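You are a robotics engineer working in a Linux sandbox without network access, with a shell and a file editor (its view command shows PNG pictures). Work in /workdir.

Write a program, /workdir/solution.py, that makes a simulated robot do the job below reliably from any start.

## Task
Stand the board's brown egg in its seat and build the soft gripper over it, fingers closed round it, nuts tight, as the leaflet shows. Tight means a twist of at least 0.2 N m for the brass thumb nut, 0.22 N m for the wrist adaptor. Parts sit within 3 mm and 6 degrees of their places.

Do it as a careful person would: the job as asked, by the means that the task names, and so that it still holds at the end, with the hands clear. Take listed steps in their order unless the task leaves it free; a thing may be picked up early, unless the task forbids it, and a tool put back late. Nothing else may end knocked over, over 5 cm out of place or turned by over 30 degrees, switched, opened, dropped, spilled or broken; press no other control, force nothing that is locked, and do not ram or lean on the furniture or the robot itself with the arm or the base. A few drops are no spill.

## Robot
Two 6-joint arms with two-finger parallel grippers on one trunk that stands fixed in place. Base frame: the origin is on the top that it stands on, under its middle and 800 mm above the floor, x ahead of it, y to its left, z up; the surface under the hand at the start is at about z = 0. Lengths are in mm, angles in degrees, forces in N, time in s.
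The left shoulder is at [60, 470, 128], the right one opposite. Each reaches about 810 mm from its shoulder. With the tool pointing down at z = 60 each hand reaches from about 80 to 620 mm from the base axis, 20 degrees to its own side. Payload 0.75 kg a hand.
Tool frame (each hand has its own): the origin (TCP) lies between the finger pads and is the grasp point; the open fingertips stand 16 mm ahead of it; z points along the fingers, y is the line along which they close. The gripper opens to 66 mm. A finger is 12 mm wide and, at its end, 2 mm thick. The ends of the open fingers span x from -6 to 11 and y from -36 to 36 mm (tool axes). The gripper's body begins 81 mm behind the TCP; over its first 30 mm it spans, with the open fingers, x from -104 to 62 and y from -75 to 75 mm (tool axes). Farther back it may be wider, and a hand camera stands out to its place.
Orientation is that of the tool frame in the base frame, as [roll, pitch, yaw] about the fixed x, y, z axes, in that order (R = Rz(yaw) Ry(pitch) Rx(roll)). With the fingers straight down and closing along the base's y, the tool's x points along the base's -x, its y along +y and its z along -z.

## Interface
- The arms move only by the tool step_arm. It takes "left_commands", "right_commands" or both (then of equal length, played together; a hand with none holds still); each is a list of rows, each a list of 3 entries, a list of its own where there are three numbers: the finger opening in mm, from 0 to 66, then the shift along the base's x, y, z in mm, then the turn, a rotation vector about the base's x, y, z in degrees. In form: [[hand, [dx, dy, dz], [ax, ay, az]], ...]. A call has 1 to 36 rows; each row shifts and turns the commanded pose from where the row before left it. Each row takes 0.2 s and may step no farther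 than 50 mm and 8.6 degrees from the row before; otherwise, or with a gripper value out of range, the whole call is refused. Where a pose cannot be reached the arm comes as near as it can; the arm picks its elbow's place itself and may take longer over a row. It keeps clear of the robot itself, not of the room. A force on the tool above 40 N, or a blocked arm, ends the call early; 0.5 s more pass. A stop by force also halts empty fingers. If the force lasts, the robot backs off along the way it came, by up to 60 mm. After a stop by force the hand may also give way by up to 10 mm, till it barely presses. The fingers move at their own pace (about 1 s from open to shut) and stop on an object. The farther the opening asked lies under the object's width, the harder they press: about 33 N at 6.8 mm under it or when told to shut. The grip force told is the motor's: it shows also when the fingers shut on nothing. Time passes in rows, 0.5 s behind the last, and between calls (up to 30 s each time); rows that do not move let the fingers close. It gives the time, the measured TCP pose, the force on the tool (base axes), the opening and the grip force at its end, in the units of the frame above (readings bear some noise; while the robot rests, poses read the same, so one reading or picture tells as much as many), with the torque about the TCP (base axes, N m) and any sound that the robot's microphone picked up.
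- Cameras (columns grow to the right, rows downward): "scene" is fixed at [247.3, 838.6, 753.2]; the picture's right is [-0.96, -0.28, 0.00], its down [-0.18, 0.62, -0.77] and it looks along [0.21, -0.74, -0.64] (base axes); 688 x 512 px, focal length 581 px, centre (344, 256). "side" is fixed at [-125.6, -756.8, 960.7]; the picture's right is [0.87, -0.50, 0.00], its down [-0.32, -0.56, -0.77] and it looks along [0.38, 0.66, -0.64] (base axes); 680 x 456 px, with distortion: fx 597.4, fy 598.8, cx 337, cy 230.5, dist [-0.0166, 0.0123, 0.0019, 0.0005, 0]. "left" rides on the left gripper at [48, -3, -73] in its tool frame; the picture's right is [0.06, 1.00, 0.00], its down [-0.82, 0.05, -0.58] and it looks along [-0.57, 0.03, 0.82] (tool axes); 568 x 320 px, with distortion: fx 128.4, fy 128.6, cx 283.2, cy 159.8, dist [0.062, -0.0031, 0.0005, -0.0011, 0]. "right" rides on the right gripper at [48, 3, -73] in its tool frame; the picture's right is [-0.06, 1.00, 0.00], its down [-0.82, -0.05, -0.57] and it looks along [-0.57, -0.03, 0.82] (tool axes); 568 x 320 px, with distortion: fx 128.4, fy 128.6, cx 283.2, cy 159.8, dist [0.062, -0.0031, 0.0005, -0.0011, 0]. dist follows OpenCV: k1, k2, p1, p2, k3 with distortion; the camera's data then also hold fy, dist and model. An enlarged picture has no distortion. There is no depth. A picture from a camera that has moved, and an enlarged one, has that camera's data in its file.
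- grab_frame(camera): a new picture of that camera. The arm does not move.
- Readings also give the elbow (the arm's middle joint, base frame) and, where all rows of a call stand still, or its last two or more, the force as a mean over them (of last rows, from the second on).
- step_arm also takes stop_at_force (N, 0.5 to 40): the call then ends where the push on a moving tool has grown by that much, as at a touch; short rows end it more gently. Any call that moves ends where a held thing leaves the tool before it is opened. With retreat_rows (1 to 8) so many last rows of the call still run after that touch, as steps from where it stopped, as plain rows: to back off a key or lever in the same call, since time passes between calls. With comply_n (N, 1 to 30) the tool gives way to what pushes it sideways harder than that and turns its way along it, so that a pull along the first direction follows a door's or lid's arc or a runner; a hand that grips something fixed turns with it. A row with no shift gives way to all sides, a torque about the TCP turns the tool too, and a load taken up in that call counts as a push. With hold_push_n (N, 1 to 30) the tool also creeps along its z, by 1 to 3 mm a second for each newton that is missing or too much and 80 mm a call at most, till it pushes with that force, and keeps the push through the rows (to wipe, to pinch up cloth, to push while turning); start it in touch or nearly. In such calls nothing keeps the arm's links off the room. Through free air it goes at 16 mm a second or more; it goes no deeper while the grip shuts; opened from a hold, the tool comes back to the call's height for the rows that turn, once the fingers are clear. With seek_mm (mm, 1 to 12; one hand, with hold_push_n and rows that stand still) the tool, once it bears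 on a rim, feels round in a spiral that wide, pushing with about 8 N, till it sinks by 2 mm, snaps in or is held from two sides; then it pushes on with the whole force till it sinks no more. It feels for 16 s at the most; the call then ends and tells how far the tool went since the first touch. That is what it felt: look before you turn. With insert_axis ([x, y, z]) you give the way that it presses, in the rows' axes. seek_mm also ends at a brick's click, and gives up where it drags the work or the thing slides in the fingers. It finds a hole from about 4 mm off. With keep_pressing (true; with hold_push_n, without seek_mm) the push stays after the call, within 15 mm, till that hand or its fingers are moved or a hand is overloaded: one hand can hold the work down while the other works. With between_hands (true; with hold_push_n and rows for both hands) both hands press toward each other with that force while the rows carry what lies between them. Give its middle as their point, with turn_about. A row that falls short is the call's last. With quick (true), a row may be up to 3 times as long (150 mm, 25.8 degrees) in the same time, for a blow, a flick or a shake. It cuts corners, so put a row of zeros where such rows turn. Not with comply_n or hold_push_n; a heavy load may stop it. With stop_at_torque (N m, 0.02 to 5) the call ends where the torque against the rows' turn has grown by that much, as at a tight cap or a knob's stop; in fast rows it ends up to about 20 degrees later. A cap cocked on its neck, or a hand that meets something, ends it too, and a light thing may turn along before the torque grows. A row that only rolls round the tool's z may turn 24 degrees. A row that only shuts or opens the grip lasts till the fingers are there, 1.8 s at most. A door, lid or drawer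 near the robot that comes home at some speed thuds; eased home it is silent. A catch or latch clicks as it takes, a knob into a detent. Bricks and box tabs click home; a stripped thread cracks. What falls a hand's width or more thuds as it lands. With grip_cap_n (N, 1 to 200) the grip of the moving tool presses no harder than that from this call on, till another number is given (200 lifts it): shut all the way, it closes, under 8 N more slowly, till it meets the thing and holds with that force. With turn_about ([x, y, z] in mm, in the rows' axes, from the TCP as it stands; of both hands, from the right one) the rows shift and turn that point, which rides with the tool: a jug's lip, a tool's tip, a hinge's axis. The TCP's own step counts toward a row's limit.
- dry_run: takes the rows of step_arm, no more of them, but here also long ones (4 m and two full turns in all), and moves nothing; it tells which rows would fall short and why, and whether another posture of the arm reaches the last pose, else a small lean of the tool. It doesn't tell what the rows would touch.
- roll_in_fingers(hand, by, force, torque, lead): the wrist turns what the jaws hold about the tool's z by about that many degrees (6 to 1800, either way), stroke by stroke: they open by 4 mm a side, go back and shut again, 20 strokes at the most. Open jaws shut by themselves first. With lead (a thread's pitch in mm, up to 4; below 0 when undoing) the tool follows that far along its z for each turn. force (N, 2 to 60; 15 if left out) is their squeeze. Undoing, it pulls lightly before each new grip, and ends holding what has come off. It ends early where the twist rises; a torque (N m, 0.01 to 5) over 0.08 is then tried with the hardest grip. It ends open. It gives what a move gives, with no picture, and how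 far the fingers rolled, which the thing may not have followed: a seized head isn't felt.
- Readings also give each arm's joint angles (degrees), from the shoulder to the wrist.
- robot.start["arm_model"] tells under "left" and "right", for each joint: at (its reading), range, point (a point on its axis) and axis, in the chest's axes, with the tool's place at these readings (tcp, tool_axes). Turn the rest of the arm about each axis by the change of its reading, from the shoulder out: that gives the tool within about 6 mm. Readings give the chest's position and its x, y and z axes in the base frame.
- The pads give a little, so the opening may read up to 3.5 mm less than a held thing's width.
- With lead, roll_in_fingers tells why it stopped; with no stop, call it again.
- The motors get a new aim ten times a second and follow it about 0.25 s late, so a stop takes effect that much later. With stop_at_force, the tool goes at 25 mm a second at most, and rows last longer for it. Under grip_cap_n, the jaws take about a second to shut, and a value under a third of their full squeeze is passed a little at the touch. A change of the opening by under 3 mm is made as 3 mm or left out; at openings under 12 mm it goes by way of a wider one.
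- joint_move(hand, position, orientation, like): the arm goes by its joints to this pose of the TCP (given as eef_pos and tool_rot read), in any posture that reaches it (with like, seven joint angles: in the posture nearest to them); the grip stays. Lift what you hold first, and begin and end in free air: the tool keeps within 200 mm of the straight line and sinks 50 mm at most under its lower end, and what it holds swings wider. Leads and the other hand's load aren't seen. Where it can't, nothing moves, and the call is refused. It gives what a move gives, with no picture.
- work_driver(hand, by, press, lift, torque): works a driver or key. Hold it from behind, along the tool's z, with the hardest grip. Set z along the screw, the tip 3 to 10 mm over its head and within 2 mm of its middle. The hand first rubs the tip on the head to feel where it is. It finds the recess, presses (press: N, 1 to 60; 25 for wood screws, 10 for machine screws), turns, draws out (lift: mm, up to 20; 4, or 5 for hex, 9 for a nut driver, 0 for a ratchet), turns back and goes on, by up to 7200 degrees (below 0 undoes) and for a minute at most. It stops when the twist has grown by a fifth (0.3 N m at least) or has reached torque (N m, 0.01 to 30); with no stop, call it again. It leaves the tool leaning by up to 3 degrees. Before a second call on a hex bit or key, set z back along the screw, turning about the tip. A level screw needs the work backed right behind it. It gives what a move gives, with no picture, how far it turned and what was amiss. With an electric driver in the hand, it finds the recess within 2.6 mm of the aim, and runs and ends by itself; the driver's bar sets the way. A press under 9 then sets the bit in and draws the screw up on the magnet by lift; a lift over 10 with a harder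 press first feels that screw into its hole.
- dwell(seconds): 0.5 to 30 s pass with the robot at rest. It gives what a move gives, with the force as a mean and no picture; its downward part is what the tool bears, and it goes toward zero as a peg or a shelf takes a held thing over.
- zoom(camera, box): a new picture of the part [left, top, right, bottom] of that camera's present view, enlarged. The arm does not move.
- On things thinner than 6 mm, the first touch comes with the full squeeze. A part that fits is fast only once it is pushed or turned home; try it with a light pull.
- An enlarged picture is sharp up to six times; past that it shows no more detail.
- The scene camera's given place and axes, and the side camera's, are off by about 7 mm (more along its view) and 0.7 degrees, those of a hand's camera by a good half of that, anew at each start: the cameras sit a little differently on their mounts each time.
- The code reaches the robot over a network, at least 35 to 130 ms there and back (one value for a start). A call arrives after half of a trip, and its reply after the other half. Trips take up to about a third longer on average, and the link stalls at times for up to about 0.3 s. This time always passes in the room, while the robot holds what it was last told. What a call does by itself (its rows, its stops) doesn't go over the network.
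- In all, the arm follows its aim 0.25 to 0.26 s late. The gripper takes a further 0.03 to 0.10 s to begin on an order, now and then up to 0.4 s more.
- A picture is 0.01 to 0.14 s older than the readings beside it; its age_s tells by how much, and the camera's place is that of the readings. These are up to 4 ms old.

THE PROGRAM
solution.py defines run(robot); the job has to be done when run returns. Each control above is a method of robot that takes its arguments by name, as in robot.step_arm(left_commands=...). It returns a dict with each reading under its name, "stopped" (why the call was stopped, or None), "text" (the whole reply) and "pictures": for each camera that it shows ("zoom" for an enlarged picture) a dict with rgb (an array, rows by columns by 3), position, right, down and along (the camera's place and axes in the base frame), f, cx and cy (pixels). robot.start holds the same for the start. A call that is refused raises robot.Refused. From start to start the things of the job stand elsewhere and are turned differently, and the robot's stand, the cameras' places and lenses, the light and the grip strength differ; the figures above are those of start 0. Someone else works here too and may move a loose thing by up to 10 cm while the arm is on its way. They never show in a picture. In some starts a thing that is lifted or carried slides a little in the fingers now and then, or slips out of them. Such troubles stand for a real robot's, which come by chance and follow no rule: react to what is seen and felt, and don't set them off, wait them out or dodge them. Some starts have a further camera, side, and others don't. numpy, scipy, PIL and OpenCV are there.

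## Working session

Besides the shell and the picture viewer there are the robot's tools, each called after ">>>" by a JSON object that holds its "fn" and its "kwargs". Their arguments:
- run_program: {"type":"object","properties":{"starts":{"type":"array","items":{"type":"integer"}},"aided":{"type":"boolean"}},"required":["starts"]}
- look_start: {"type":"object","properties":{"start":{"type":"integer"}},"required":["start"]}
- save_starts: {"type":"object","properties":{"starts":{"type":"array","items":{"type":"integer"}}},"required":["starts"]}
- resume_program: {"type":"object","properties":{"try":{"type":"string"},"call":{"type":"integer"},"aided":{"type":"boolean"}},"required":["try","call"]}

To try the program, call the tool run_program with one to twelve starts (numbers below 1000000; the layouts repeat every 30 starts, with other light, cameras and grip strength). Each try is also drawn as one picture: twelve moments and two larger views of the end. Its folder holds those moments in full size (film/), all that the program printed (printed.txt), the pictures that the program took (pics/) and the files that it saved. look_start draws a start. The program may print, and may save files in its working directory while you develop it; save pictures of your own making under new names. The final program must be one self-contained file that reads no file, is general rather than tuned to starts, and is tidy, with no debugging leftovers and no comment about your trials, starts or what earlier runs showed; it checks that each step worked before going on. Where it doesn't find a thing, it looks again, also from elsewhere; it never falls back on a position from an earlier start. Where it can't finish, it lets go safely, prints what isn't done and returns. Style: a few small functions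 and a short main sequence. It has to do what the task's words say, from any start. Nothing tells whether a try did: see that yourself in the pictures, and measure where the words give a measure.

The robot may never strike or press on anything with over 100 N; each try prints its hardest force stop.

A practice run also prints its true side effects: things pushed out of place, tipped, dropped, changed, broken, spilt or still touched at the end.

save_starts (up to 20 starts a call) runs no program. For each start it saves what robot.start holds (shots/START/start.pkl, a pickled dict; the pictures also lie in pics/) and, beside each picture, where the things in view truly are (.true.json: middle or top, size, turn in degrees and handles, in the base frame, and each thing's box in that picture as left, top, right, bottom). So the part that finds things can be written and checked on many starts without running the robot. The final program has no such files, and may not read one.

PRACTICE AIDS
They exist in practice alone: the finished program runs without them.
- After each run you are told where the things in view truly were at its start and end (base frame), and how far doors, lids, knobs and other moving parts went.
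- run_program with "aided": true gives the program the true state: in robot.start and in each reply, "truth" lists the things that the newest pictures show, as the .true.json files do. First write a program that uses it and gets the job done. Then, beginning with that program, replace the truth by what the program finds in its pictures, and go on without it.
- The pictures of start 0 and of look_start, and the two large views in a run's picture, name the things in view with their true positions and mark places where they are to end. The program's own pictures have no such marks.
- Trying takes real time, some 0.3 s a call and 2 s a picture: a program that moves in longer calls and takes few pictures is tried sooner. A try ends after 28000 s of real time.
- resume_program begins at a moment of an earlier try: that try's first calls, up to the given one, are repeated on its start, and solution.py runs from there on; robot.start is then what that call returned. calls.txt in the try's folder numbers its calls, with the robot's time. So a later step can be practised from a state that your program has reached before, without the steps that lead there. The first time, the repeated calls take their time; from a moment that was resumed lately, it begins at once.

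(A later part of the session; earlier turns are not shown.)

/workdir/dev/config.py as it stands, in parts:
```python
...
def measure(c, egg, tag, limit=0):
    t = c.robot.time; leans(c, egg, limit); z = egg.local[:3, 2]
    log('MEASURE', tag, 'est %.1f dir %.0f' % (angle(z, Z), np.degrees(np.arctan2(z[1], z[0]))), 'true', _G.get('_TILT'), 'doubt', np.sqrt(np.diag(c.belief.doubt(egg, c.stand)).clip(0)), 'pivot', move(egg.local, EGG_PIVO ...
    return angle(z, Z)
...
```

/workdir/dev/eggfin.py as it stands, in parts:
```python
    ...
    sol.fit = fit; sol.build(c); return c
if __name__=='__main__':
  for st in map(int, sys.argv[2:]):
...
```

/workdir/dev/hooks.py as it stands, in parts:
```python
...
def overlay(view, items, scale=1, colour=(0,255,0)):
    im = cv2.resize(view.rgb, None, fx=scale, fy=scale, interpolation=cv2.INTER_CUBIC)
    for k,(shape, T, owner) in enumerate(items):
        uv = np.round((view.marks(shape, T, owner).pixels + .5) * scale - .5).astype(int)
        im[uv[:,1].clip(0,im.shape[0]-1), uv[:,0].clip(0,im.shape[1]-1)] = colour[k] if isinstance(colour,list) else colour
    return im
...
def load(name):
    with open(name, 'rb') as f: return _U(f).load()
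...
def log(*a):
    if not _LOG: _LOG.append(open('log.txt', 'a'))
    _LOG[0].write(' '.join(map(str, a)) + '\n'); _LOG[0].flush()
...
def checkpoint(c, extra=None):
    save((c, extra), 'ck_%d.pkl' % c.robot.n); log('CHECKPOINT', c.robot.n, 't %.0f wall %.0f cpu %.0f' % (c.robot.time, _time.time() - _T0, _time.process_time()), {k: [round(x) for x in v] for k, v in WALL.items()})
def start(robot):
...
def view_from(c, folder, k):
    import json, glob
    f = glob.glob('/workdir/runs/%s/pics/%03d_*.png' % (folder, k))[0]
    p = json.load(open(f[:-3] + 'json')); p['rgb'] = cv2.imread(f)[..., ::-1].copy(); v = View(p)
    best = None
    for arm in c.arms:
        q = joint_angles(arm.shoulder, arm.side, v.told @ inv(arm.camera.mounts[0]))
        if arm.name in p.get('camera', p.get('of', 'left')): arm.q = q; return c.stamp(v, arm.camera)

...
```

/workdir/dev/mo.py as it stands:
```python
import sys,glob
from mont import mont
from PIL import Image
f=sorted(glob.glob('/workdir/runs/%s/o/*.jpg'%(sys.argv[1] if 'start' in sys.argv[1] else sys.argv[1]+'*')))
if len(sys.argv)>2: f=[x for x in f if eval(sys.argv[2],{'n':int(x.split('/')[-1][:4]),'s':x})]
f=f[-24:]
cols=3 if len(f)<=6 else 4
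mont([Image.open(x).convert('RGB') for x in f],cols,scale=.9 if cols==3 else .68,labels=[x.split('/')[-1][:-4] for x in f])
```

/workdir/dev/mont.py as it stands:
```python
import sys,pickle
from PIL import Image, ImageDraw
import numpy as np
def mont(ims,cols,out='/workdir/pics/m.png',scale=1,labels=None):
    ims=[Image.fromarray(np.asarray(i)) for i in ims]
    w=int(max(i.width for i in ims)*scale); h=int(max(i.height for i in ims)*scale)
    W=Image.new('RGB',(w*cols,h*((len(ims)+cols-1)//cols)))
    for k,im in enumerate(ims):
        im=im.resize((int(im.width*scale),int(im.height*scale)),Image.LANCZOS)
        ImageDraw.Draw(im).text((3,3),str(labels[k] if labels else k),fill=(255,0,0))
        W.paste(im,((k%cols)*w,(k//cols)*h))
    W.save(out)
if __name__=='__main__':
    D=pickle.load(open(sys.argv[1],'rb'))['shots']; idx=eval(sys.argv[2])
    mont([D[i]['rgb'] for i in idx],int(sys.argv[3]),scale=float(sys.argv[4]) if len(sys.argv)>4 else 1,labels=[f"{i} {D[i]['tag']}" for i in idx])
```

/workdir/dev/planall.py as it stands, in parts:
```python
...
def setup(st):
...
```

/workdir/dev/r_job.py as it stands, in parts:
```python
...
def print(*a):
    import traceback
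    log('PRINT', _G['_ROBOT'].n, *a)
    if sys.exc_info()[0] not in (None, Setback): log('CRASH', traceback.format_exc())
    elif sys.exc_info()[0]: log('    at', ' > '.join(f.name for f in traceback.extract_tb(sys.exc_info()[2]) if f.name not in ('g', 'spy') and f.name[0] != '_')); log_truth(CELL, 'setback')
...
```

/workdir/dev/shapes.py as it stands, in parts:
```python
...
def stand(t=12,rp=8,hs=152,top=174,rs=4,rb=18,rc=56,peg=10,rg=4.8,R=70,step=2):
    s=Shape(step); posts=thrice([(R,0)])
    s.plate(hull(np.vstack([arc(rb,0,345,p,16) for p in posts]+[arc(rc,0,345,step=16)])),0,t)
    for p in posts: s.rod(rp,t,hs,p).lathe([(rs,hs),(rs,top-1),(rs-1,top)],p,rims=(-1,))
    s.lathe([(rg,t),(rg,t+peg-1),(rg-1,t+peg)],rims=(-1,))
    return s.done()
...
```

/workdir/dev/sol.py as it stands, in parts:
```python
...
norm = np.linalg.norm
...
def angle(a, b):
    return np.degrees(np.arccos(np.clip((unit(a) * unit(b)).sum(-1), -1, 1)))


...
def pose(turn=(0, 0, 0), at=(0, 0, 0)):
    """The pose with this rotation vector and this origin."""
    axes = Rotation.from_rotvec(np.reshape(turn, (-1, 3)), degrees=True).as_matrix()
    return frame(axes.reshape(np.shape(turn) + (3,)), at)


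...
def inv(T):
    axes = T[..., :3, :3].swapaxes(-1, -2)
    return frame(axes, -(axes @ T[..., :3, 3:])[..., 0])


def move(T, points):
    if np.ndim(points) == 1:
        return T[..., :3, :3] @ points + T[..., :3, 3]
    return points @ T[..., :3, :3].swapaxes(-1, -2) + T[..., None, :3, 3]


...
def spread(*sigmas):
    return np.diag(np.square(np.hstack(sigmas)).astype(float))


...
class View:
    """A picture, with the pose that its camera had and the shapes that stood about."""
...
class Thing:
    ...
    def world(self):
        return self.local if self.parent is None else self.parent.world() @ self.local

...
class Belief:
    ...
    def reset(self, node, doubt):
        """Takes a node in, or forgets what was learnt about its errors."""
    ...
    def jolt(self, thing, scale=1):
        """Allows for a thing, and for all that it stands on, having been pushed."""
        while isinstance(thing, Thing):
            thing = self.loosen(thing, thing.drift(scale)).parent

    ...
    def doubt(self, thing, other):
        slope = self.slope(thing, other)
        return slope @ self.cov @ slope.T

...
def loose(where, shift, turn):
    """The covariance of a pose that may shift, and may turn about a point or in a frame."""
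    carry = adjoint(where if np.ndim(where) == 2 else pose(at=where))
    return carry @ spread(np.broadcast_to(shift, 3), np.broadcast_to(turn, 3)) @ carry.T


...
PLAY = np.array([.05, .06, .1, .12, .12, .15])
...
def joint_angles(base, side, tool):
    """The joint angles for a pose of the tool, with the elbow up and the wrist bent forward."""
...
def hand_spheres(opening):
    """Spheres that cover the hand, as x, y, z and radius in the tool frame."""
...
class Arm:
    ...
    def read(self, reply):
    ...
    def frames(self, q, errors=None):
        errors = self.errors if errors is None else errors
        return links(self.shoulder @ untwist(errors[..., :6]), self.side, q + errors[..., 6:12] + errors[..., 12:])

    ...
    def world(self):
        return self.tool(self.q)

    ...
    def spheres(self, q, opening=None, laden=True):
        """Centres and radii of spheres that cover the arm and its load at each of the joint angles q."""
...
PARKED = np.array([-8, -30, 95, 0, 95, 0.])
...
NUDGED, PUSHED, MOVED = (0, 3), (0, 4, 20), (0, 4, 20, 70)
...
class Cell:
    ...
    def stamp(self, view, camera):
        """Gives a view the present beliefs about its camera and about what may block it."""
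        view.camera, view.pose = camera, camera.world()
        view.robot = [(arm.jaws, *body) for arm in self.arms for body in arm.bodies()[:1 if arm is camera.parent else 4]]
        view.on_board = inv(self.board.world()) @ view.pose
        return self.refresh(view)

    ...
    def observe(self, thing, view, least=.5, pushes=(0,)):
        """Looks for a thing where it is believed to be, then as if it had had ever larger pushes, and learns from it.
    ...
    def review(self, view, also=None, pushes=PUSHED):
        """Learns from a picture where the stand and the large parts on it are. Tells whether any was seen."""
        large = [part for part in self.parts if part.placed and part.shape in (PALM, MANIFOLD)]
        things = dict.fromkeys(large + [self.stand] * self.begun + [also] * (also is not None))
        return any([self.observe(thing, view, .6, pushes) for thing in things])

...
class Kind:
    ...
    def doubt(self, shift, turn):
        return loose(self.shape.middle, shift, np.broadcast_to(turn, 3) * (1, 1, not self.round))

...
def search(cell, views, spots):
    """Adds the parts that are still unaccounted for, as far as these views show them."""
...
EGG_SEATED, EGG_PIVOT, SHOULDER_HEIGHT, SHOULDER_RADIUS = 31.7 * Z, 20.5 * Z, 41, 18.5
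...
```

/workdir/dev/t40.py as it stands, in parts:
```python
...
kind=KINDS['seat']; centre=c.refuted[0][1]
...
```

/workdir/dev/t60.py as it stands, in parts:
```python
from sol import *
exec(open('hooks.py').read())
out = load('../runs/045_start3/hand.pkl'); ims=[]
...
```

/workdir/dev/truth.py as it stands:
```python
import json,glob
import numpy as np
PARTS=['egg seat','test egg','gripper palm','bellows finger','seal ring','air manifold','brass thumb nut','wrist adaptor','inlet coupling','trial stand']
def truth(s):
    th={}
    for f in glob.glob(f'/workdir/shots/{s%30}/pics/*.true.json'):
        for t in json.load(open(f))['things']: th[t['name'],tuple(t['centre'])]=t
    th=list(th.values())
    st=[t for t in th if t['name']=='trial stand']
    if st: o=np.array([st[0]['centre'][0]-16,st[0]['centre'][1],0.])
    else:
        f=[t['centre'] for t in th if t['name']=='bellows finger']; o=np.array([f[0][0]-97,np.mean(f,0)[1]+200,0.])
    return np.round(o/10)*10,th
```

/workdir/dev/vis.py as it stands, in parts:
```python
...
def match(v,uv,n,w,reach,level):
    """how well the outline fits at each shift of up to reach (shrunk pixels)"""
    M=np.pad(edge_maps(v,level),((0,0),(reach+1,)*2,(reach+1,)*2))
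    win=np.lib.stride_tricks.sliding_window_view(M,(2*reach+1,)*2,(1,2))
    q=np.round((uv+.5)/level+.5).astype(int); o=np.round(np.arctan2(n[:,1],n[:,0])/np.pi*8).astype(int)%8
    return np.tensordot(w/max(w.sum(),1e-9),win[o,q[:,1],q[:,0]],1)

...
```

```bash
cd /workdir; for s in 3 8 13; do echo == $s; grep -E "MEASURE|cage|TIP|SETBACK|CRASH|Error|settled|peek (touch|resting)|SOUND|PRINT" runs/049_start$s/log.txt | sed -E 's/doubt \[[^]]*\]//; s/took.*//; s/ lean.*//; s/settled [0-9]+ (\[ ?[^ ]+ +[^ ]+ +[^ ]+) [^]]*\]/\1]/; s/MEASURE //; s/peek (resting on post|touch) [0-9]+ t [0-9]+ true/P/' | tr -s ' ' | tr '\n' '|' | sed 's/|round/\nround/g'; echo; done
```

```text
== 3
placed est 1.1 dir -173 true 2 pivot [ 0.3 -0.3 52.3] |TIP toward 31| cage right 28 from 180| [ 0.5 0.2 -0.5] w 28.3 true 4|tipped est 2.5 dir 134 true 3 pivot [ 0.3 -0.2 52.4] | P 4| P 4| P 5| P 5
round 0 est 4.5 dir 152 true 5 pivot [ 0.4 -0.2 52.2] | cage right 28 from -180| [ 0.3 0.2 0.] w 28.1 true 5
round 1 est 2.3 dir 136 true 4 pivot [ 0.3 -0.2 52.4] |TIP toward 85| cage right 35 from -180| [ 0.3 -1.2 0.2] w 35.0 true 10|tipped est 10.9 dir 110 true 12 pivot [ 0.3 -0. 52.4] | cage left 32 from 60| [-1. 0.6 0.3] w 32.2 true 8
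round 2 est 9.1 dir 118 true 10 pivot [ 0.2 -0. 52.1] | cage left 35 from 60| [-0.3 -0.2 0.1] w 35.0 true 8
round 3 est 8.0 dir 125 true 9 pivot [ 0.2 -0. 52.3] | cage right 32 from -180| [-0.4 -0.3 0.2] w 32.2 true 7
round 4 est 6.1 dir 124 true 8 pivot [ 0.1 -0.1 52.4] | cage right 32 from -180| [-0.1 -0. 0.4] w 32.2 true 6
round 5 est 4.6 dir 142 true 6 pivot [-0.2 -0.2 52.4] | cage right 28 from -180| [ 0.1 0.4 0.4] w 28.1 true 5
round 6 est 2.9 dir 127 true 4 pivot [ 0. -0.2 52.4] | cage right 32 from -180| [ 0. 0.6 0.3] w 32.0 true 4|end est 2.0 dir 151 true 3 pivot [-0.3 -0.2 52.4] |
== 8
placed est 0.7 dir 100 true 2 pivot [ 0. -0.5 52.3] |TIP toward 118| cage left 35 from 180| [-0.5 -0.1 0.3] w 34.7 true 4|tipped est 5.6 dir 103 true 6 pivot [ 0.3 -0.1 52.3] | P 5| P 6| P 6| P 6
round 0 est 5.2 dir 117 true 6 pivot [ 0.2 -0.3 52.2] | cage left 35 from 60| [ 0.9 0.4 0.3] w 35.2 true 6
round 1 est 3.7 dir 102 true 6 pivot [ 0.3 -0.4 52.3] | cage left 28 from 60| [ 0.3 -0.1 -0.2] w 29.8 true 6
round 2 est 4.6 dir 123 true 6 pivot [ 0.1 -0.5 52.2] | cage left 35 from 60| [ 0.3 0.4 -0.3] w 34.7 true 5
round 3 est 4.9 dir 132 true 7 pivot [-0. -0.6 52.2] | cage left 32 from 180| [ 0.3 -0. 0.1] w 31.6 true 7
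round 4 est 4.7 dir 126 true 7 pivot [ 0.1 -0.6 52.1] | cage left 32 from 180| [-0.3 0.1 0.3] w 31.6 true 7
round 5 est 5.1 dir 126 true 7 pivot [ 0.2 -0.7 52.1] | cage left 32 from 180| [-0.5 0. 0.1] w 31.6 true 7
round 6 est 6.3 dir 118 true 8 pivot [ 0.3 -0.4 52.2] | cage left 35 from 60| [-0.2 0.2 -0.3] w 34.7 true 6|end est 4.0 dir 113 true 6 pivot [ 0.1 -0.6 52.2] |
== 13
 SOUND 130 heard thud|bring calls 129-130 SETBACK the left arm met something|put_down calls 129-130 SETBACK the left arm met something|PRINT 130 Once more: the left arm met something.|placed est 3.8 dir -158 true 3 pivot [ 0.3 -0.1 52.2] |TIP toward -49| cage left 32 from 180| [ 0.4 -0.4 0.] w 32.3 true 4|tipped est 5.8 dir -121 true 6 pivot [ 0.1 0.2 52.3] | P 6| P 7| P 8| P 9
round 0 est 8.9 dir -127 true 9 pivot [ 0.1 0.1 52.1] | cage left 32 from 180| [1.5 0.1 0.8] w 32.1 true 6
round 1 est 5.7 dir -114 true 6 pivot [ 0.1 -0. 52.2] | cage left 35 from 180| [ 0.3 0.1 -0.3] w 35.3 true 6
round 2 est 2.3 dir -125 true 3 pivot [ 0.2 0.5 52.4] |TIP toward -52| cage left 32 from 180| [-0.4 -0.3 0.3] w 32.1 true 5|tipped est 1.1 dir -117 true 1 pivot [ 0. 0.2 52.2] | cage left 35 from 180| [-0.3 0.1 0.4] w 35.1 true 1
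round 3 est 0.9 dir -125 true 1 pivot [ 0.2 0.2 52.2] |TIP toward -68| cage left 32 from 60| [ 0.3 -0.1 0.3] w 32.1 true 4|tipped est 3.0 dir -112 true 2 pivot [ 0.1 0.1 52.3] | cage left 35 from 180| [-0.1 0.4 -0.1] w 35.1 true 2
round 4 est 2.4 dir -127 true 2 pivot [-0. 0.2 52.3] |TIP toward 94| cage left 35 from 180| [ 0.3 -0.3 0.4] w 35.1 true 1|tipped est 3.7 dir 1 true 4 pivot [-0.1 0.1 52.3] | cage left 35 from 60| [-0.1 -0.2 0.2] w 35.1 true 4
round 5 est 2.1 dir -3 true 4 pivot [-0.4 0.3 52.3] |TIP toward 28| cage left 28 from 180| [ 0.4 -0.1 0.3] w 29.2 true 9|tipped est 8.5 dir -2 true 9 pivot [ 0.3 0. 52.2] | cage left 35 from 60|
```

```bash
cd /workdir; ls runs/049_start8/pics | sed -n '200,216p'; sed -n '250,256p' runs/049_start8/calls.txt | cut -c1-150; ls runs/049_start8/*.pkl; grep -n "MEASURE round 3" -B22 runs/049_start8/log.txt | cut -c1-170; echo; grep -n "thud" -B14 -A8 runs/049_start13/log.txt | cut -c1-220
```

```text
272_left.png
273_zoom.json
273_zoom.png
276_left.json
276_left.png
277_zoom.json
277_zoom.png
279_left.json
279_left.png
280_zoom.json
280_zoom.png
285_left.json
285_left.png
290_zoom.json
290_zoom.png
294_zoom.json
294_zoom.png
250 287.7 s step_arm
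251 287.7 s grab_frame
252 287.9 s zoom
253 290.5 s step_arm
254 298.4 s step_arm
255 303.4 s step_arm
256 303.4 s grab_frame
runs/049_start8/cf_129.pkl
runs/049_start8/cf_46.pkl
runs/049_start8/ck_123.pkl
runs/049_start8/ck_204.pkl
runs/049_start8/ck_39.pkl
runs/049_start8/ck_569.pkl
300-   see 383 left egg True score 0.87 seen 87 sur 7 step [ 0.6  0.1 -0.3  0.2 -1.3  0. ] doubt [0.4 0.4 0.1 0.8 0.8 0.1]
301-   EGG 388 t 483 step_arm tilt 5 [309.0, 49.0, 83.0] 133.0
302-   settled 389 [ 0.3  0.4 -0.3  0.8  0.  -0.1] w 34.7 true 5
303-   EGG 390 t 490 dwell tilt 6 [309.0, 49.0, 83.0] 134.0
304-   EGG 392 t 491 step_arm tilt 7 [309.0, 50.0, 83.0] 134.0
305-NUDGED took 30
306-   see 399 scene stand True score 0.74 seen 699 sur 5 step [-0.1 -0.1 -0.  -0.   0.  -0. ] doubt [0.1 0.3 0.3 0.  0.  0. ]
307-   see 399 scene egg True score 0.85 seen 86 sur 8 step [ 1.5 -2.5 -0.5 -5.9 -4.3 -0. ] doubt [1.5 1.5 0.4 4.  4.  0. ]
308-   see 400 side stand True score 0.84 seen 352 sur 1 step [ 0. -0.  0. -0.  0.  0.] doubt [0.1 0.3 0.3 0.  0.  0. ]
309-   see 400 side egg True score 0.84 seen 30 sur 1 step [ 0.5 -0.7 -0.2 -1.9 -1.2 -0. ] doubt [0.7 1.1 0.4 2.6 1.4 0. ]
310-   see 402 left board True score 0.87 seen 187 sur 0 step [-0.3 -0.3 -0.1 -0.   0.  -0. ] doubt [0.7 1.1 1.1 0.2 0.1 0.2]
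311-   see 402 left stand True score 0.80 seen 226 sur 1 step [-0.  -0.3  0.2 -0.   0.  -0. ] doubt [0.2 0.3 0.4 0.1 0.  0. ]
312-   see 403 left stand True score 0.73 seen 388 sur 4 step [ 0.2 -0.1  0.   0.  -0.   0. ] doubt [0.2 0.2 0.2 0.1 0.  0. ]
313-   see 403 left egg True score 0.85 seen 116 sur 6 step [-0.2 -1.5  0.3 -2.7  0.8  0. ] doubt [0.6 0.9 0.3 1.9 1.1 0. ]
314-   see 405 left board True score 0.84 seen 181 sur 2 step [-0.8 -0.7 -0.  -0.1  0.1 -0. ] doubt [0.8 0.9 1.1 0.2 0.1 0.1]
315-   see 405 left stand True score 0.81 seen 245 sur 2 step [-0.  -0.1 -0.2  0.   0.  -0. ] doubt [0.2 0.3 0.2 0.1 0.1 0. ]
316-   see 406 left stand True score 0.76 seen 292 sur 3 step [ 0.1 -0.   0.1 -0.  -0.   0.1] doubt [0.1 0.2 0.2 0.  0.1 0. ]
317-   see 406 left egg True score 0.84 seen 94 sur 3 step [-0.4 -0.7  0.1 -1.2  0.8  0. ] doubt [0.6 0.7 0.2 1.3 1.1 0. ]
318-   see 408 left board True score 0.86 seen 136 sur 0 step [-0.1  0.3 -0.2 -0.   0.   0.1] doubt [0.7 1.1 0.9 0.2 0.1 0.2]
319-   see 408 left stand True score 0.81 seen 209 sur 7 step [-0.1 -1.   0.1  0.  -0.  -0.2] doubt [0.2 0.5 0.4 0.1 0.1 0.1]
320-   see 409 left stand True score 0.75 seen 214 sur 1 step [ 0.  -0.1  0.1  0.  -0.  -0. ] doubt [0.2 0.2 0.3 0.1 0.1 0.1]
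321-   see 409 left egg True score 0.84 seen 103 sur 3 step [-0.1 -0.9 -0.1 -1.5  0.2  0. ] doubt [0.6 0.6 0.3 1.1 1.1 0.1]
322:MEASURE round 3 est 4.9 dir 132 true 7 doubt [0.5 0.4 0.1 0.9 1.  0. ] pivot [-0.  -0.6 52.2] took 13

74-    identify ['egg'] 2 evidence 8.5 score 0.79 like 0.90 at [-158.1  178.2   -2.2] tilt 107
75-    endwise egg 2 58.1
76-    endwise egg 2 58.1
77-   see 108 left egg True score 0.79 seen 123 sur 1 step [-0.1  0.3 -0.3  1.6 -0.1 -0. ] doubt [2.  2.  1.5 2.5 2.5 0.1]
78-confirm egg calls 102-108 t 167 cpu 2.1 [-157.4  178.4   -2.2] tilt 107
79-easiest calls 108-108 t 167 cpu 3.9 egg [-157.4  178.4   -2.2] tilt 107 left theta 90 tilt 36 rest [  30.2  260.1   21.4  100.9   41.7 -100.9]
80-   see 111 left board True score 0.82 seen 99 sur 1 step [-0.3  0.6 -0.5  0.1  0.1  0.1] doubt [0.7 1.  0.9 0.2 0.2 0.2]
81-   see 112 left egg True score 0.75 seen 127 sur 5 step [ 0.8 -1.6  0.1  0.4 -0.8  0.1] doubt [0.8 1.8 0.5 2.5 1.3 0.1]
82-   see 116 left board True score 0.79 seen 81 sur 2 step [-0.4  1.  -0.7  0.1  0.1  0.1] doubt [0.6 0.9 0.8 0.2 0.1 0.2]
83-   see 117 left egg True score 0.74 seen 128 sur 3 step [ 0.9 -0.5 -0.2 -0.1 -0.8  0.1] doubt [0.8 0.8 0.3 1.4 1.3 0.1]
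84-    pinch 119-125 [14.2  3.9 -2.3 -0.5  0.4 -0.4] w 35.9 q [ 52.6  -8.8 148.9 -25.3  68.4  81. ]
85-pick egg calls 108-125 t 190 cpu 0.9 back 50 width 35.9 off [ 2.3  0.1 14.9  0.4 -0.5 -0.4]
86-   see 129 left egg True score 0.80 seen 116 sur 4 step [ 2.3  0.4  0.6  1.8 -5.2  0. ] doubt [2.  1.  1.4 2.2 3.9 0. ]
87-draw_out calls 125-129 t 192 cpu 0.3 
88:   SOUND 130 heard thud
89-   STOP 130 stopped in row 9 (left hand): the held thing left the tool; the commanded pose is now the measured one
90-   send 130 left 15 rows from [ 55.9 -11.9 140.9 -21.5  79.2  78. ] to [-27.7  -9.4 132.8  40.3  53.2  -9.4] miss [ 42.3 -12.  -14.3 -36.9  25.4  58.7] F [ 0.2  0.3 -1. ] stopped in row 9 (left hand): the held thing l
91-bring calls 129-130 SETBACK the left arm met something
92-put_down calls 129-130 SETBACK the left arm met something
93-PRINT 130 Once more: the left arm met something.
94-    at fit > fetch > put_down > bring > go > travel
95-    TRUTH setback seat [-16, -16, 49] y-33 t0; nut [-103, -19, 30] y83 t0; stand [376, 250, 110] y-90 t0
96-   see 131 scene board True score 0.87 seen 312 sur 4 step [ 0.4 -0.5 -0.3  0.   0.  -0.1] doubt [0.3 0.5 0.4 0.  0.  0.1]
```

```bash
cd /workdir; sed -n '108,131p' runs/049_start13/calls.txt | cut -c1-200 | tr '\n' ';'; echo; sed -n 96,135p runs/049_start13/log.txt | grep -v "   see" | cut -c1-200; grep -h "pinch [0-9]" runs/04[789]*/log.txt | awk '{gsub(/[\[\]]/," "); if ($3*$3+$4*$4+$5*$5>4) print}' | cut -c1-130; cd dev; python3 mo.py 049_start13 '108<n<130' ; ls ../runs/049_start13/pics | head -0
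```

```text
108 167.7 s zoom;109 174.1 s step_arm;110 178.7 s step_arm;111 178.8 s grab_frame;112 179.0 s zoom;113 180.3 s step_arm;114 181.2 s step_arm;115 181.9 s step_arm;116 182.0 s grab_frame;117 182.2 s zoom;118 183.1 s step_arm;119 183.9 s step_arm;120 184.7 s step_arm;121 185.4 s step_arm;122 186.2 s step_arm;123 187.0 s step_arm;124 187.8 s step_arm;125 189.6 s step_arm;126 190.4 s step_arm;127 191.2 s step_arm;128 191.9 s step_arm;129 192.0 s zoom;130 195.9 s step_arm;131 196.0 s grab_frame;
unload calls 134-135 t 198 cpu 0.0 
recover calls 130-135 t 198 cpu 0.4 
look_round calls 135-146 t 207 cpu 2.4 palm [123.  259.    6.7] tilt 0; manifold [  26.3 -257.7    5.9] tilt 0; egg [-63.3 360.6   8.2] tilt 99; adaptor [-135.4 -273.    -3.9] tilt 129; coupling [  0.
    identify ['egg'] 48 evidence 9.7 score 0.84 like 0.95 at [-84.9 144.6  22.4] tilt 104
    identify ['egg'] 2 evidence 9.7 score 0.84 like 0.95 at [-84.9 144.5  22.1] tilt 104
    endwise egg 2 92.0
    endwise egg 2 92.0
confirm egg calls 146-152 t 214 cpu 2.0 [-85.  144.9  22.3] tilt 104
easiest calls 152-152 t 214 cpu 0.2 egg [-85.  144.9  22.3] tilt 104 left theta 60 tilt 45 rest None
    pinch 163-167 [ 0.9  0.3  1.1 -0.3  0.3  0.4] w 39.9 q [ 56.1  -5.5 148.3 -47.   62.3 -32. ]
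pick egg calls 152-167 t 231 cpu 0.9 back 50 width 39.9 off [0.5 0.1 1.3 0.3 0.4 0.3]
   EGG 169 t 232 step_arm tilt 104 [266.0, 387.0, 73.0] 126.0
draw_out calls 167-171 t 233 cpu 0.4 
    pinch 901-906   2.6  0.2  0.7 -0.1 -0.  -0.1  w 24.3 q   11.5  11.8 118.8  40.4  42.4  87.5 
    pinch 1432-1435  -1.6 -1.8 10.5 -0.3  0.8  0.1  w 36.8 q    59.9    9.1   89.2  -20.5   47.9 -145.9 
    pinch 737-739   2.4 -1.  -0.5 -1.1 -0.1 -0.5  w 24.5 q    75.1   26.8   96.8   -9.9   38.4 -146.8 
    pinch 973-979   0.5 -0.2  2.9  0.4 -1.6  0.5  w 14.0 q   38.5  35.2  51.5 -14.3 105.  -51.5 
    pinch 1186-1192   0.7  0.2 -2.6 -0.2 -0.1 -0.4  w 17.8 q   65.6  53.3  32.6 -47.5  62.1  64.1 
    pinch 1211-1217  -0.5  1.3 -3.5 -0.6  0.4 -0.   w 13.6 q   50.1  54.8  30.9  35.4  42.6 -36.5 
    pinch 1242-1248   0.8  2.3 -0.7  0.9 -0.4  0.1  w 14.3 q   32.   27.4  68.1  26.8  73.9 118.  
    pinch 53-59  -2.7 -1.6  0.9 -0.7 -0.5  0.1  w 34.2 q    73.9    8.8  145.7 -134.1   41.5  -23.5 
    pinch 172-173  -2.4 -1.7  0.8 -0.4  0.9 -0.6  w 41.2 q   11.6  -3.4 136.4 -36.8  42.9  79.3 
    pinch 789-795   0.1  0.1 -2.3 -1.2 -1.9 -0.4  w 18.1 q    47.1   24.9   70.1  -12.2   70.1 -133.5 
    pinch 1083-1084  -3.1 -1.4 -1.  -0.   0.2 -0.5  w 12.5 q   48.4  -6.2 142.9   2.   53.4 -15.  
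    pinch 1265-1271  -2.3 -0.  -1.  -0.7  0.   0.3  w 12.5 q   49.6  37.9  78.2 -28.1  44.4 146.9 
    pinch 792-798   2.6  1.1 -2.3  0.4  0.2  0.8  w 24.4 q   86.3  31.9 102.6 -86.9  31.6 116.  
    pinch 1637-1638   0.7 -1.9 -0.7  0.  -0.8  0.2  w 14.5 q   75.5  59.1  46.5 -58.   70.9 -84.8 
    pinch 1812-1815  -2.1 -0.1  1.1 -0.4  0.4  0.3  w 13.8 q   70.2  33.8  79.4 -21.8  76.1 -74.9 
    pinch 321-327   2.7 -0.8  1.7 -0.6 -1.2  0.1  w 24.8 q   29.7  14.5 114.   39.5  50.2  75.7 
    pinch 1225-1227   2.  -2.2 -0.7  0.1 -0.5  0.7  w 11.8 q    77.3   37.1   71.7   -8.6   66.7 -131.6 
    pinch 1640-1641  -0.6 -0.6 -2.1 -0.5  1.1  1.2  w 41.5 q   11.9  33.5  88.   43.3  72.8 -88.2 
    pinch 306-309   1.9 -1.2  0.2  1.2  0.9  0.5  w 40.7 q    27.6   -4.3  129.3  -12.1   50.5 -131.7 
    pinch 51-57   1.2 -2.   2.   0.  -0.2 -0.3  w 33.9 q   69.8  14.3 135.3 -96.   56.1 -37.6 
    pinch 133-134  -3.3 -2.1 -0.7 -0.5  0.3  0.8  w 43.2 q   74.   25.1 105.9 -44.6  85.9 -36.  
    pinch 276-278   0.1 -1.3 -1.6 -0.8  0.1 -0.6  w 24.3 q    73.5   21.7  102.2  -32.    37.7 -113.4 
    pinch 582-583  -1.5  0.6 -1.5 -1.   0.1  0.9  w 24.2 q    58.5   11.5  118.9  -41.4   33.6 -109.3 
    pinch 1430-1436   6.5  1.4 -1.7  0.1 -0.   0.1  w 24.7 q    49.3    7.5  146.   119.    35.2 -146.4 
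    pinch 210-214   1.   1.5 -1.4  2.4 -0.5  0.6  w 17.0 q   31.6  11.  123.9 -58.8  43.4 108.2 
    pinch 1681-1685   3.7  2.6  1.3  0.7  0.3 -0.6  w 11.5 q   65.5  53.8  43.1  10.8  55.2 -11.8 
    pinch 1792-1798   0.6 -1.9 -2.1 -0.  -1.4  0.7  w 11.8 q   35.1  56.8  42.5  43.4  67.5 103.7 
    pinch 1897-1899  -1.9 -1.7  2.1  0.4 -1.  -0.2  w 11.5 q    31.    21.8  117.1  134.2   20.1 -141.7 
    pinch 1973-1977   0.9 -0.9  3.7  0.6  0.   0.2  w 20.8 q   83.2  45.   63.1 -33.7  74.3  97.  
    pinch 756-762   2.1 -1.6 -2.6 -0.9 -0.8  0.1  w 36.7 q    77.8   16.4  114.3  -26.4   38.6 -106.4 
    pinch 793-799  -4.1  0.2 -1.7  0.4 -0.2 -1.4  w 24.2 q   81.7  15.5 119.7 -46.3  36.3 -83.8 
    pinch 1411-1417   0.6 -1.6 -3.2  0.2 -0.1  0.1  w 13.0 q   12.7  15.3 114.7  24.3  48.3  81.4 
    pinch 132-133  -1.4  0.7 -2.1  1.1  0.1  0.7  w 40.6 q    27.6   -5.4  131.1  -12.8   48.9 -131.1 
    pinch 209-215  -1.9 -0.6 -0.3  1.6 -0.5  1.1  w 16.5 q   34.   13.5 122.5 -73.2  37.7 -72.2 
    pinch 211-217   1.6  1.2 -0.1  1.6 -0.3 -1.5  w 16.6 q   20.   24.  103.6  57.6  42.4 -99.9 
    pinch 562-566   1.6  1.4 -0.4  1.6 -0.8  0.4  w 24.3 q    59.8   12.6  117.8  -44.6   36.4 -107.6 
    pinch 131-132  -0.9  0.3 -1.9  0.   0.3 -1.   w 40.5 q   36.5  -5.7 130.7  13.1  49.7 137.3 
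    pinch 56-57  -0.9  2.4 -0.   0.5 -0.3  0.   w 33.8 q   74.8   0.5 134.7 -36.3  43.7 102.  
    pinch 140-142  -1.   1.5 -2.1  0.1 -0.5 -0.2  w 40.7 q    26.9   -6.1  132.   -11.9   47.4 -132.9 
    pinch 119-125  14.2  3.9 -2.3 -0.5  0.4 -0.4  w 35.9 q   52.6  -8.8 148.9 -25.3  68.4  81.  
```

View /workdir/runs/049_start13/film.png

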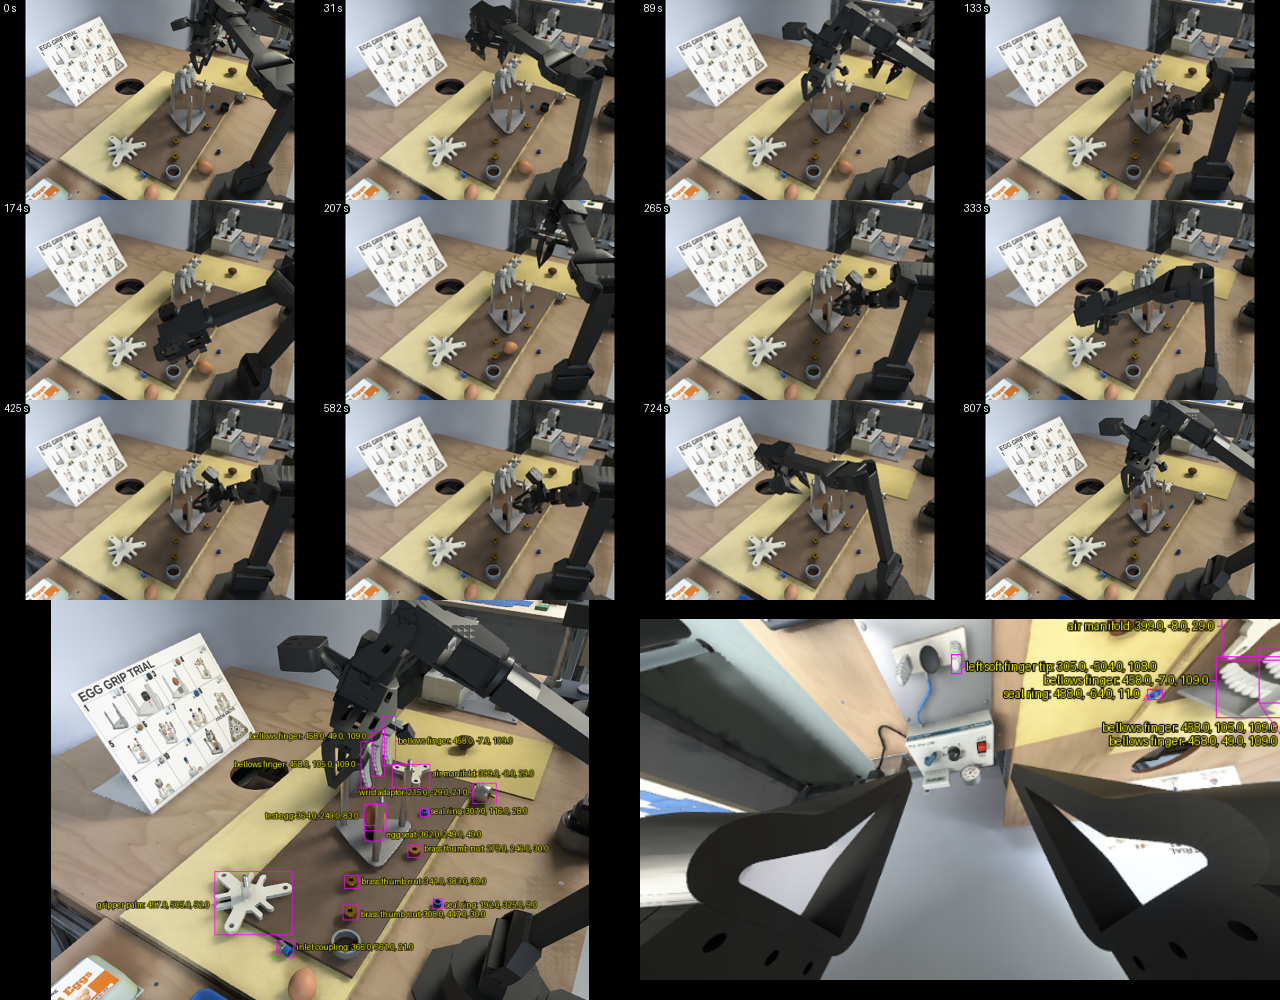

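```bash
cd /workdir/dev; export OMP_NUM_THREADS=1; cat > /tmp/t.py <<'E'
from planall import *
np.set_printoptions(precision=1)
c=setup(13); a=c.arms[0]
import re,glob
def info(q, op=54):
    cen,rad=a.spheres(np.array(q),op); d=norm(cen[:,:2]-(60,470),axis=1)-rad
    hand=cen[:-6]; k=d[:-6].argmin()
    up=a.frames(np.array(q))[0]; loc=move(inv(up),hand); t=loc[:,2].clip(0,306); du=np.hypot(norm(loc[:,:2],axis=1),loc[:,2]-t)-rad[:-6]
    return 'base r %.0f at z %.0f sphere %s | upper arm %.0f'%(d[k],cen[k,2],hand_spheres(op)[k],du.min()), d[k]
for q in ([52.6,-8.8,148.9,-25.3,68.4,81.],[56.1,-5.5,148.3,-47,62.3,-32],[49.3,7.5,146,119,35.2,-146.4],[73.9,8.8,145.7,-134.1,41.5,-23.5]): print(q, info(q)[0])
rows=[]
for f in glob.glob('../runs/04*/log.txt'):
    for l in open(f):
        m=re.match(r'\s+pinch \d+-\d+ \[(.*?)\] w (\S+) q \[(.*?)\]',l)
        if m:
            q=np.array(m[3].split(),float); e=np.array(m[1].split(),float)
            rows.append((info(q,40)[1],norm(e[:3]),f[8:20],q,info(q,40)[0]))
rows.sort(key=lambda r:r[0])
for r in rows[:8]: print('%.1f'%r[1],*r[2:])
E
PYTHONPATH=. python3 /tmp/t.py; grep -rn "dry_run" /workdir/dev/*.py | head
```

```text
Traceback (most recent call last):
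  File "/tmp/t.py", line 1, in <module>
    from planall import *
  File "/workdir/dev/planall.py", line 3, in <module>
    from sol import *
  File "/workdir/dev/sol.py", line 11, in <module>
    import cv2
ModuleNotFoundError: No module named 'cv2'
```

```bash
cd /workdir/dev; export OMP_NUM_THREADS=1; python3 - < /tmp/t.py
```

```text
[52.6, -8.8, 148.9, -25.3, 68.4, 81.0] base r 98 at z 153 sphere [ 30.  75. -96.   0.] | upper arm 97
[56.1, -5.5, 148.3, -47, 62.3, -32] base r 125 at z 127 sphere [ 24. -69. -97.   7.] | upper arm 125
[49.3, 7.5, 146, 119, 35.2, -146.4] base r 193 at z 149 sphere [   0.    0. -200.   40.] | upper arm 173
[73.9, 8.8, 145.7, -134.1, 41.5, -23.5] base r 194 at z 145 sphere [   0.    0. -200.   40.] | upper arm 174
1.6 047_start103 [ 36.1 -18.1 152.5 -15.5  57.7  58.6] base r 97 at z 143 sphere [ 30.  75. -96.   0.] | upper arm 98
14.9 049_start13/ [ 52.6  -8.8 148.9 -25.3  68.4  81. ] base r 98 at z 153 sphere [ 30.  75. -96.   0.] | upper arm 97
0.7 049_start1/l [  93.1  -15.2  149.7  -13.7   36.3 -141. ] base r 105 at z 118 sphere [-109.  -19. -116.    2.] | upper arm 106
1.4 047_start115 [ 78.3  -3.4 157.9 -68.5  51.2 130.5] base r 116 at z 83 sphere [ 30.  75. -96.   0.] | upper arm 123
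1.6 047_start100 [ 69.7  -2.4 142.9  10.9  68.2  32.3] base r 121 at z 36 sphere [12.4 28.8  0.   0. ] | upper arm 125
0.5 047_start119 [ 83.6  -8.1 150.2 -41.8  50.  110.2] base r 123 at z 104 sphere [ 30.  75. -96.   0.] | upper arm 125
1.5 049_start13/ [ 56.1  -5.5 148.3 -47.   62.3 -32. ] base r 125 at z 127 sphere [ 24. -69. -97.   7.] | upper arm 125
3.5 047_start103 [ 48.4  -6.2 142.9   2.   53.4 -15. ] base r 150 at z 108 sphere [ 53.    0.  -83.   12.5] | upper arm 151
```

```bash
cd /workdir/dev; export OMP_NUM_THREADS=1; cat > eggrep.py <<'E'
import sys, re, glob, json, copy
from sol import *
np.set_printoptions(suppress=True, linewidth=190, precision=1)
_log=lambda *a: None
exec(open('hooks.py').read()); log=_log
def picture(folder, n):
    f = glob.glob('/workdir/runs/%s/pics/%03d_*.png' % (folder, n))[0]
    p = json.load(open(f[:-3] + 'json')); p['rgb'] = cv2.imread(f)[..., ::-1].copy(); return View(p), 'zoom' not in f
def blocks(folder):
    cur = []
    for l in open('/workdir/runs/%s/log.txt' % folder):
        m = re.match(r'\s+see (\d+) (\w+) ', l)
        if l.startswith(('NUDGED', '   settled', 'CHECKPOINT', '   peek')): cur = []
        elif m and (int(m[1]), m[2]) not in cur: cur.append((int(m[1]), m[2]))
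        elif l.startswith('MEASURE'):
            m = re.search(r'est (\S+) dir (\S+) true (\d+)', l)
            if cur: yield cur, float(m[1]), float(m[2]), int(m[3])
            cur = []
def replay(folder, variant, show=False):
    global CELL
    f = sorted(glob.glob('/workdir/runs/%s/ck_*.pkl' % folder), key=lambda f: int(f.split('_')[-1][:-4]))[2]
    c, _ = load(f); CELL = c; out = []
    seat, egg = [[p for p in c.parts if p.placed and p.kind.name == k][0] for k in ('seat', 'egg')]
    for views, est, d, true in blocks(folder):
        c.belief.jolt(c.stand, 1); variant(c, seat, egg, None); tr = []
        for n, name in views:
            v, whole = picture(folder, n); cam = [k for k in c.fixed + [a.camera for a in c.arms] if k.name == name][0]
            for a in c.arms: a.q = PARKED
            if cam.parent is not None:
                arm = cam.parent; arm.q = joint_angles(arm.shoulder, arm.side, v.told @ inv(np.median(cam.mounts, 0)))
                if whole:
                    play = slice(arm.span.stop - 6, arm.span.stop); arm.errors[12:] = 0; c.belief.cov[play] = 0; c.belief.cov[:, play] = 0; c.belief.cov[play, play] += spread(PLAY)
            c.stamp(v, cam)
            if whole:
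                for t in (c.board, c.stand): c.observe(t, v, .62, PUSHED)
            else:
                r = variant(c, seat, egg, v); z = (inv(c.stand.world()) @ egg.world())[:3, 2]; tr.append('%s%s%.1f' % (name[0], r, angle(z, Z)))
                if show: cv2.imwrite('/tmp/ov_%s_%d.png' % (folder[4:], n), overlay(v, [(seat.shape, seat.world(), seat), (egg.shape, egg.world(), egg)], colour=[(255,0,255),(0,255,0)])[..., ::-1])
        out.append((true, angle(z, Z), est))
        if '-v' in sys.argv: print(folder, 'true', true, 'old', est, 'dir %.0f' % np.degrees(np.arctan2(z[1], z[0])), ' '.join(tr), 'seat', (inv(c.stand.world()) @ seat.world())[:3, 3], 'piv', move(inv(seat.world()) @ egg.world(), EGG_PIVOT), np.sqrt(np.diag(c.belief.doubt(egg, seat)))[3:5])
    return np.array(out)
def make(pivot_h=20.5, slack=.05):
    def with_seat(c, seat, egg, v):
        P = pivot_h * Z
        if v is None:
            seat.local = pose(at=seat.local[:3, 3] * (1, 1, 0) + 12 * Z); c.belief.reset(seat, spread(.5, .5, .1, .1, .1, 0))
            egg.parent, egg.local = seat, pose(at=19.7 * Z); c.belief.reset(egg, loose(P, (slack, slack, .3), (5, 5, 0))); return
        c.review(v); return '%s%s' % tuple({True: '+', False: '-', None: '?'}[c.observe(t, v, .6)] for t in (seat, egg))
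    return with_seat
if __name__ == '__main__':
    h = float(sys.argv[1])
    for s in sys.argv[2].split(','):
        r = replay('049_start' + s, make(h), '-s' in sys.argv); print(s, h, 'new err %.2f +- %.2f' % ((r[:, 1] - r[:, 0]).mean(), (r[:, 1] - r[:, 0]).std()), 'old %.2f +- %.2f' % ((r[:, 2] - r[:, 0]).mean(), (r[:, 2] - r[:, 0]).std()))
E
python3 eggrep.py 20.5 8,3 -v -s & python3 eggrep.py 20.5 0,1,2,13 > /tmp/o2; wait; cat /tmp/o2
```

```text
Traceback (most recent call last):
  File "/workdir/dev/eggrep.py", line 53, in <module>
    r = replay('049_start' + s, make(h), '-s' in sys.argv); print(s, h, 'new err %.2f +- %.2f' % ((r[:, 1] - r[:, 0]).mean(), (r[:, 1] - r[:, 0]).std()), 'old %.2f +- %.2f' % ((r[:, 2] - r[:, 0]).mean(), (r[:, 2] - r[:, 0]).std()))
  File "/workdir/dev/eggrep.py", line 27, in replay
    v, whole = picture(folder, n); cam = [k for k in c.fixed + [a.camera for a in c.arms] if k.name == name][0]
               ~~~~~~~^^^^^^^^^^^
  File "/workdir/dev/eggrep.py", line 7, in picture
    f = glob.glob('/workdir/runs/%s/pics/%03d_*.png' % (folder, n))[0]
        ~~~~~~~~~~~~~~~~~~~~~~~~~~~~~~~~~~~~~~~~~~~~~~~~~~~~~~~~~~~^^^
IndexError: list index out of range
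Traceback (most recent call last):
  File "/workdir/dev/eggrep.py", line 53, in <module>
    r = replay('049_start' + s, make(h), '-s' in sys.argv); print(s, h, 'new err %.2f +- %.2f' % ((r[:, 1] - r[:, 0]).mean(), (r[:, 1] - r[:, 0]).std()), 'old %.2f +- %.2f' % ((r[:, 2] - r[:, 0]).mean(), (r[:, 2] - r[:, 0]).std()))
  File "/workdir/dev/eggrep.py", line 27, in replay
    v, whole = picture(folder, n); cam = [k for k in c.fixed + [a.camera for a in c.arms] if k.name == name][0]
               ~~~~~~~^^^^^^^^^^^
  File "/workdir/dev/eggrep.py", line 7, in picture
    f = glob.glob('/workdir/runs/%s/pics/%03d_*.png' % (folder, n))[0]
        ~~~~~~~~~~~~~~~~~~~~~~~~~~~~~~~~~~~~~~~~~~~~~~~~~~~~~~~~~~~^^^
IndexError: list index out of range
```

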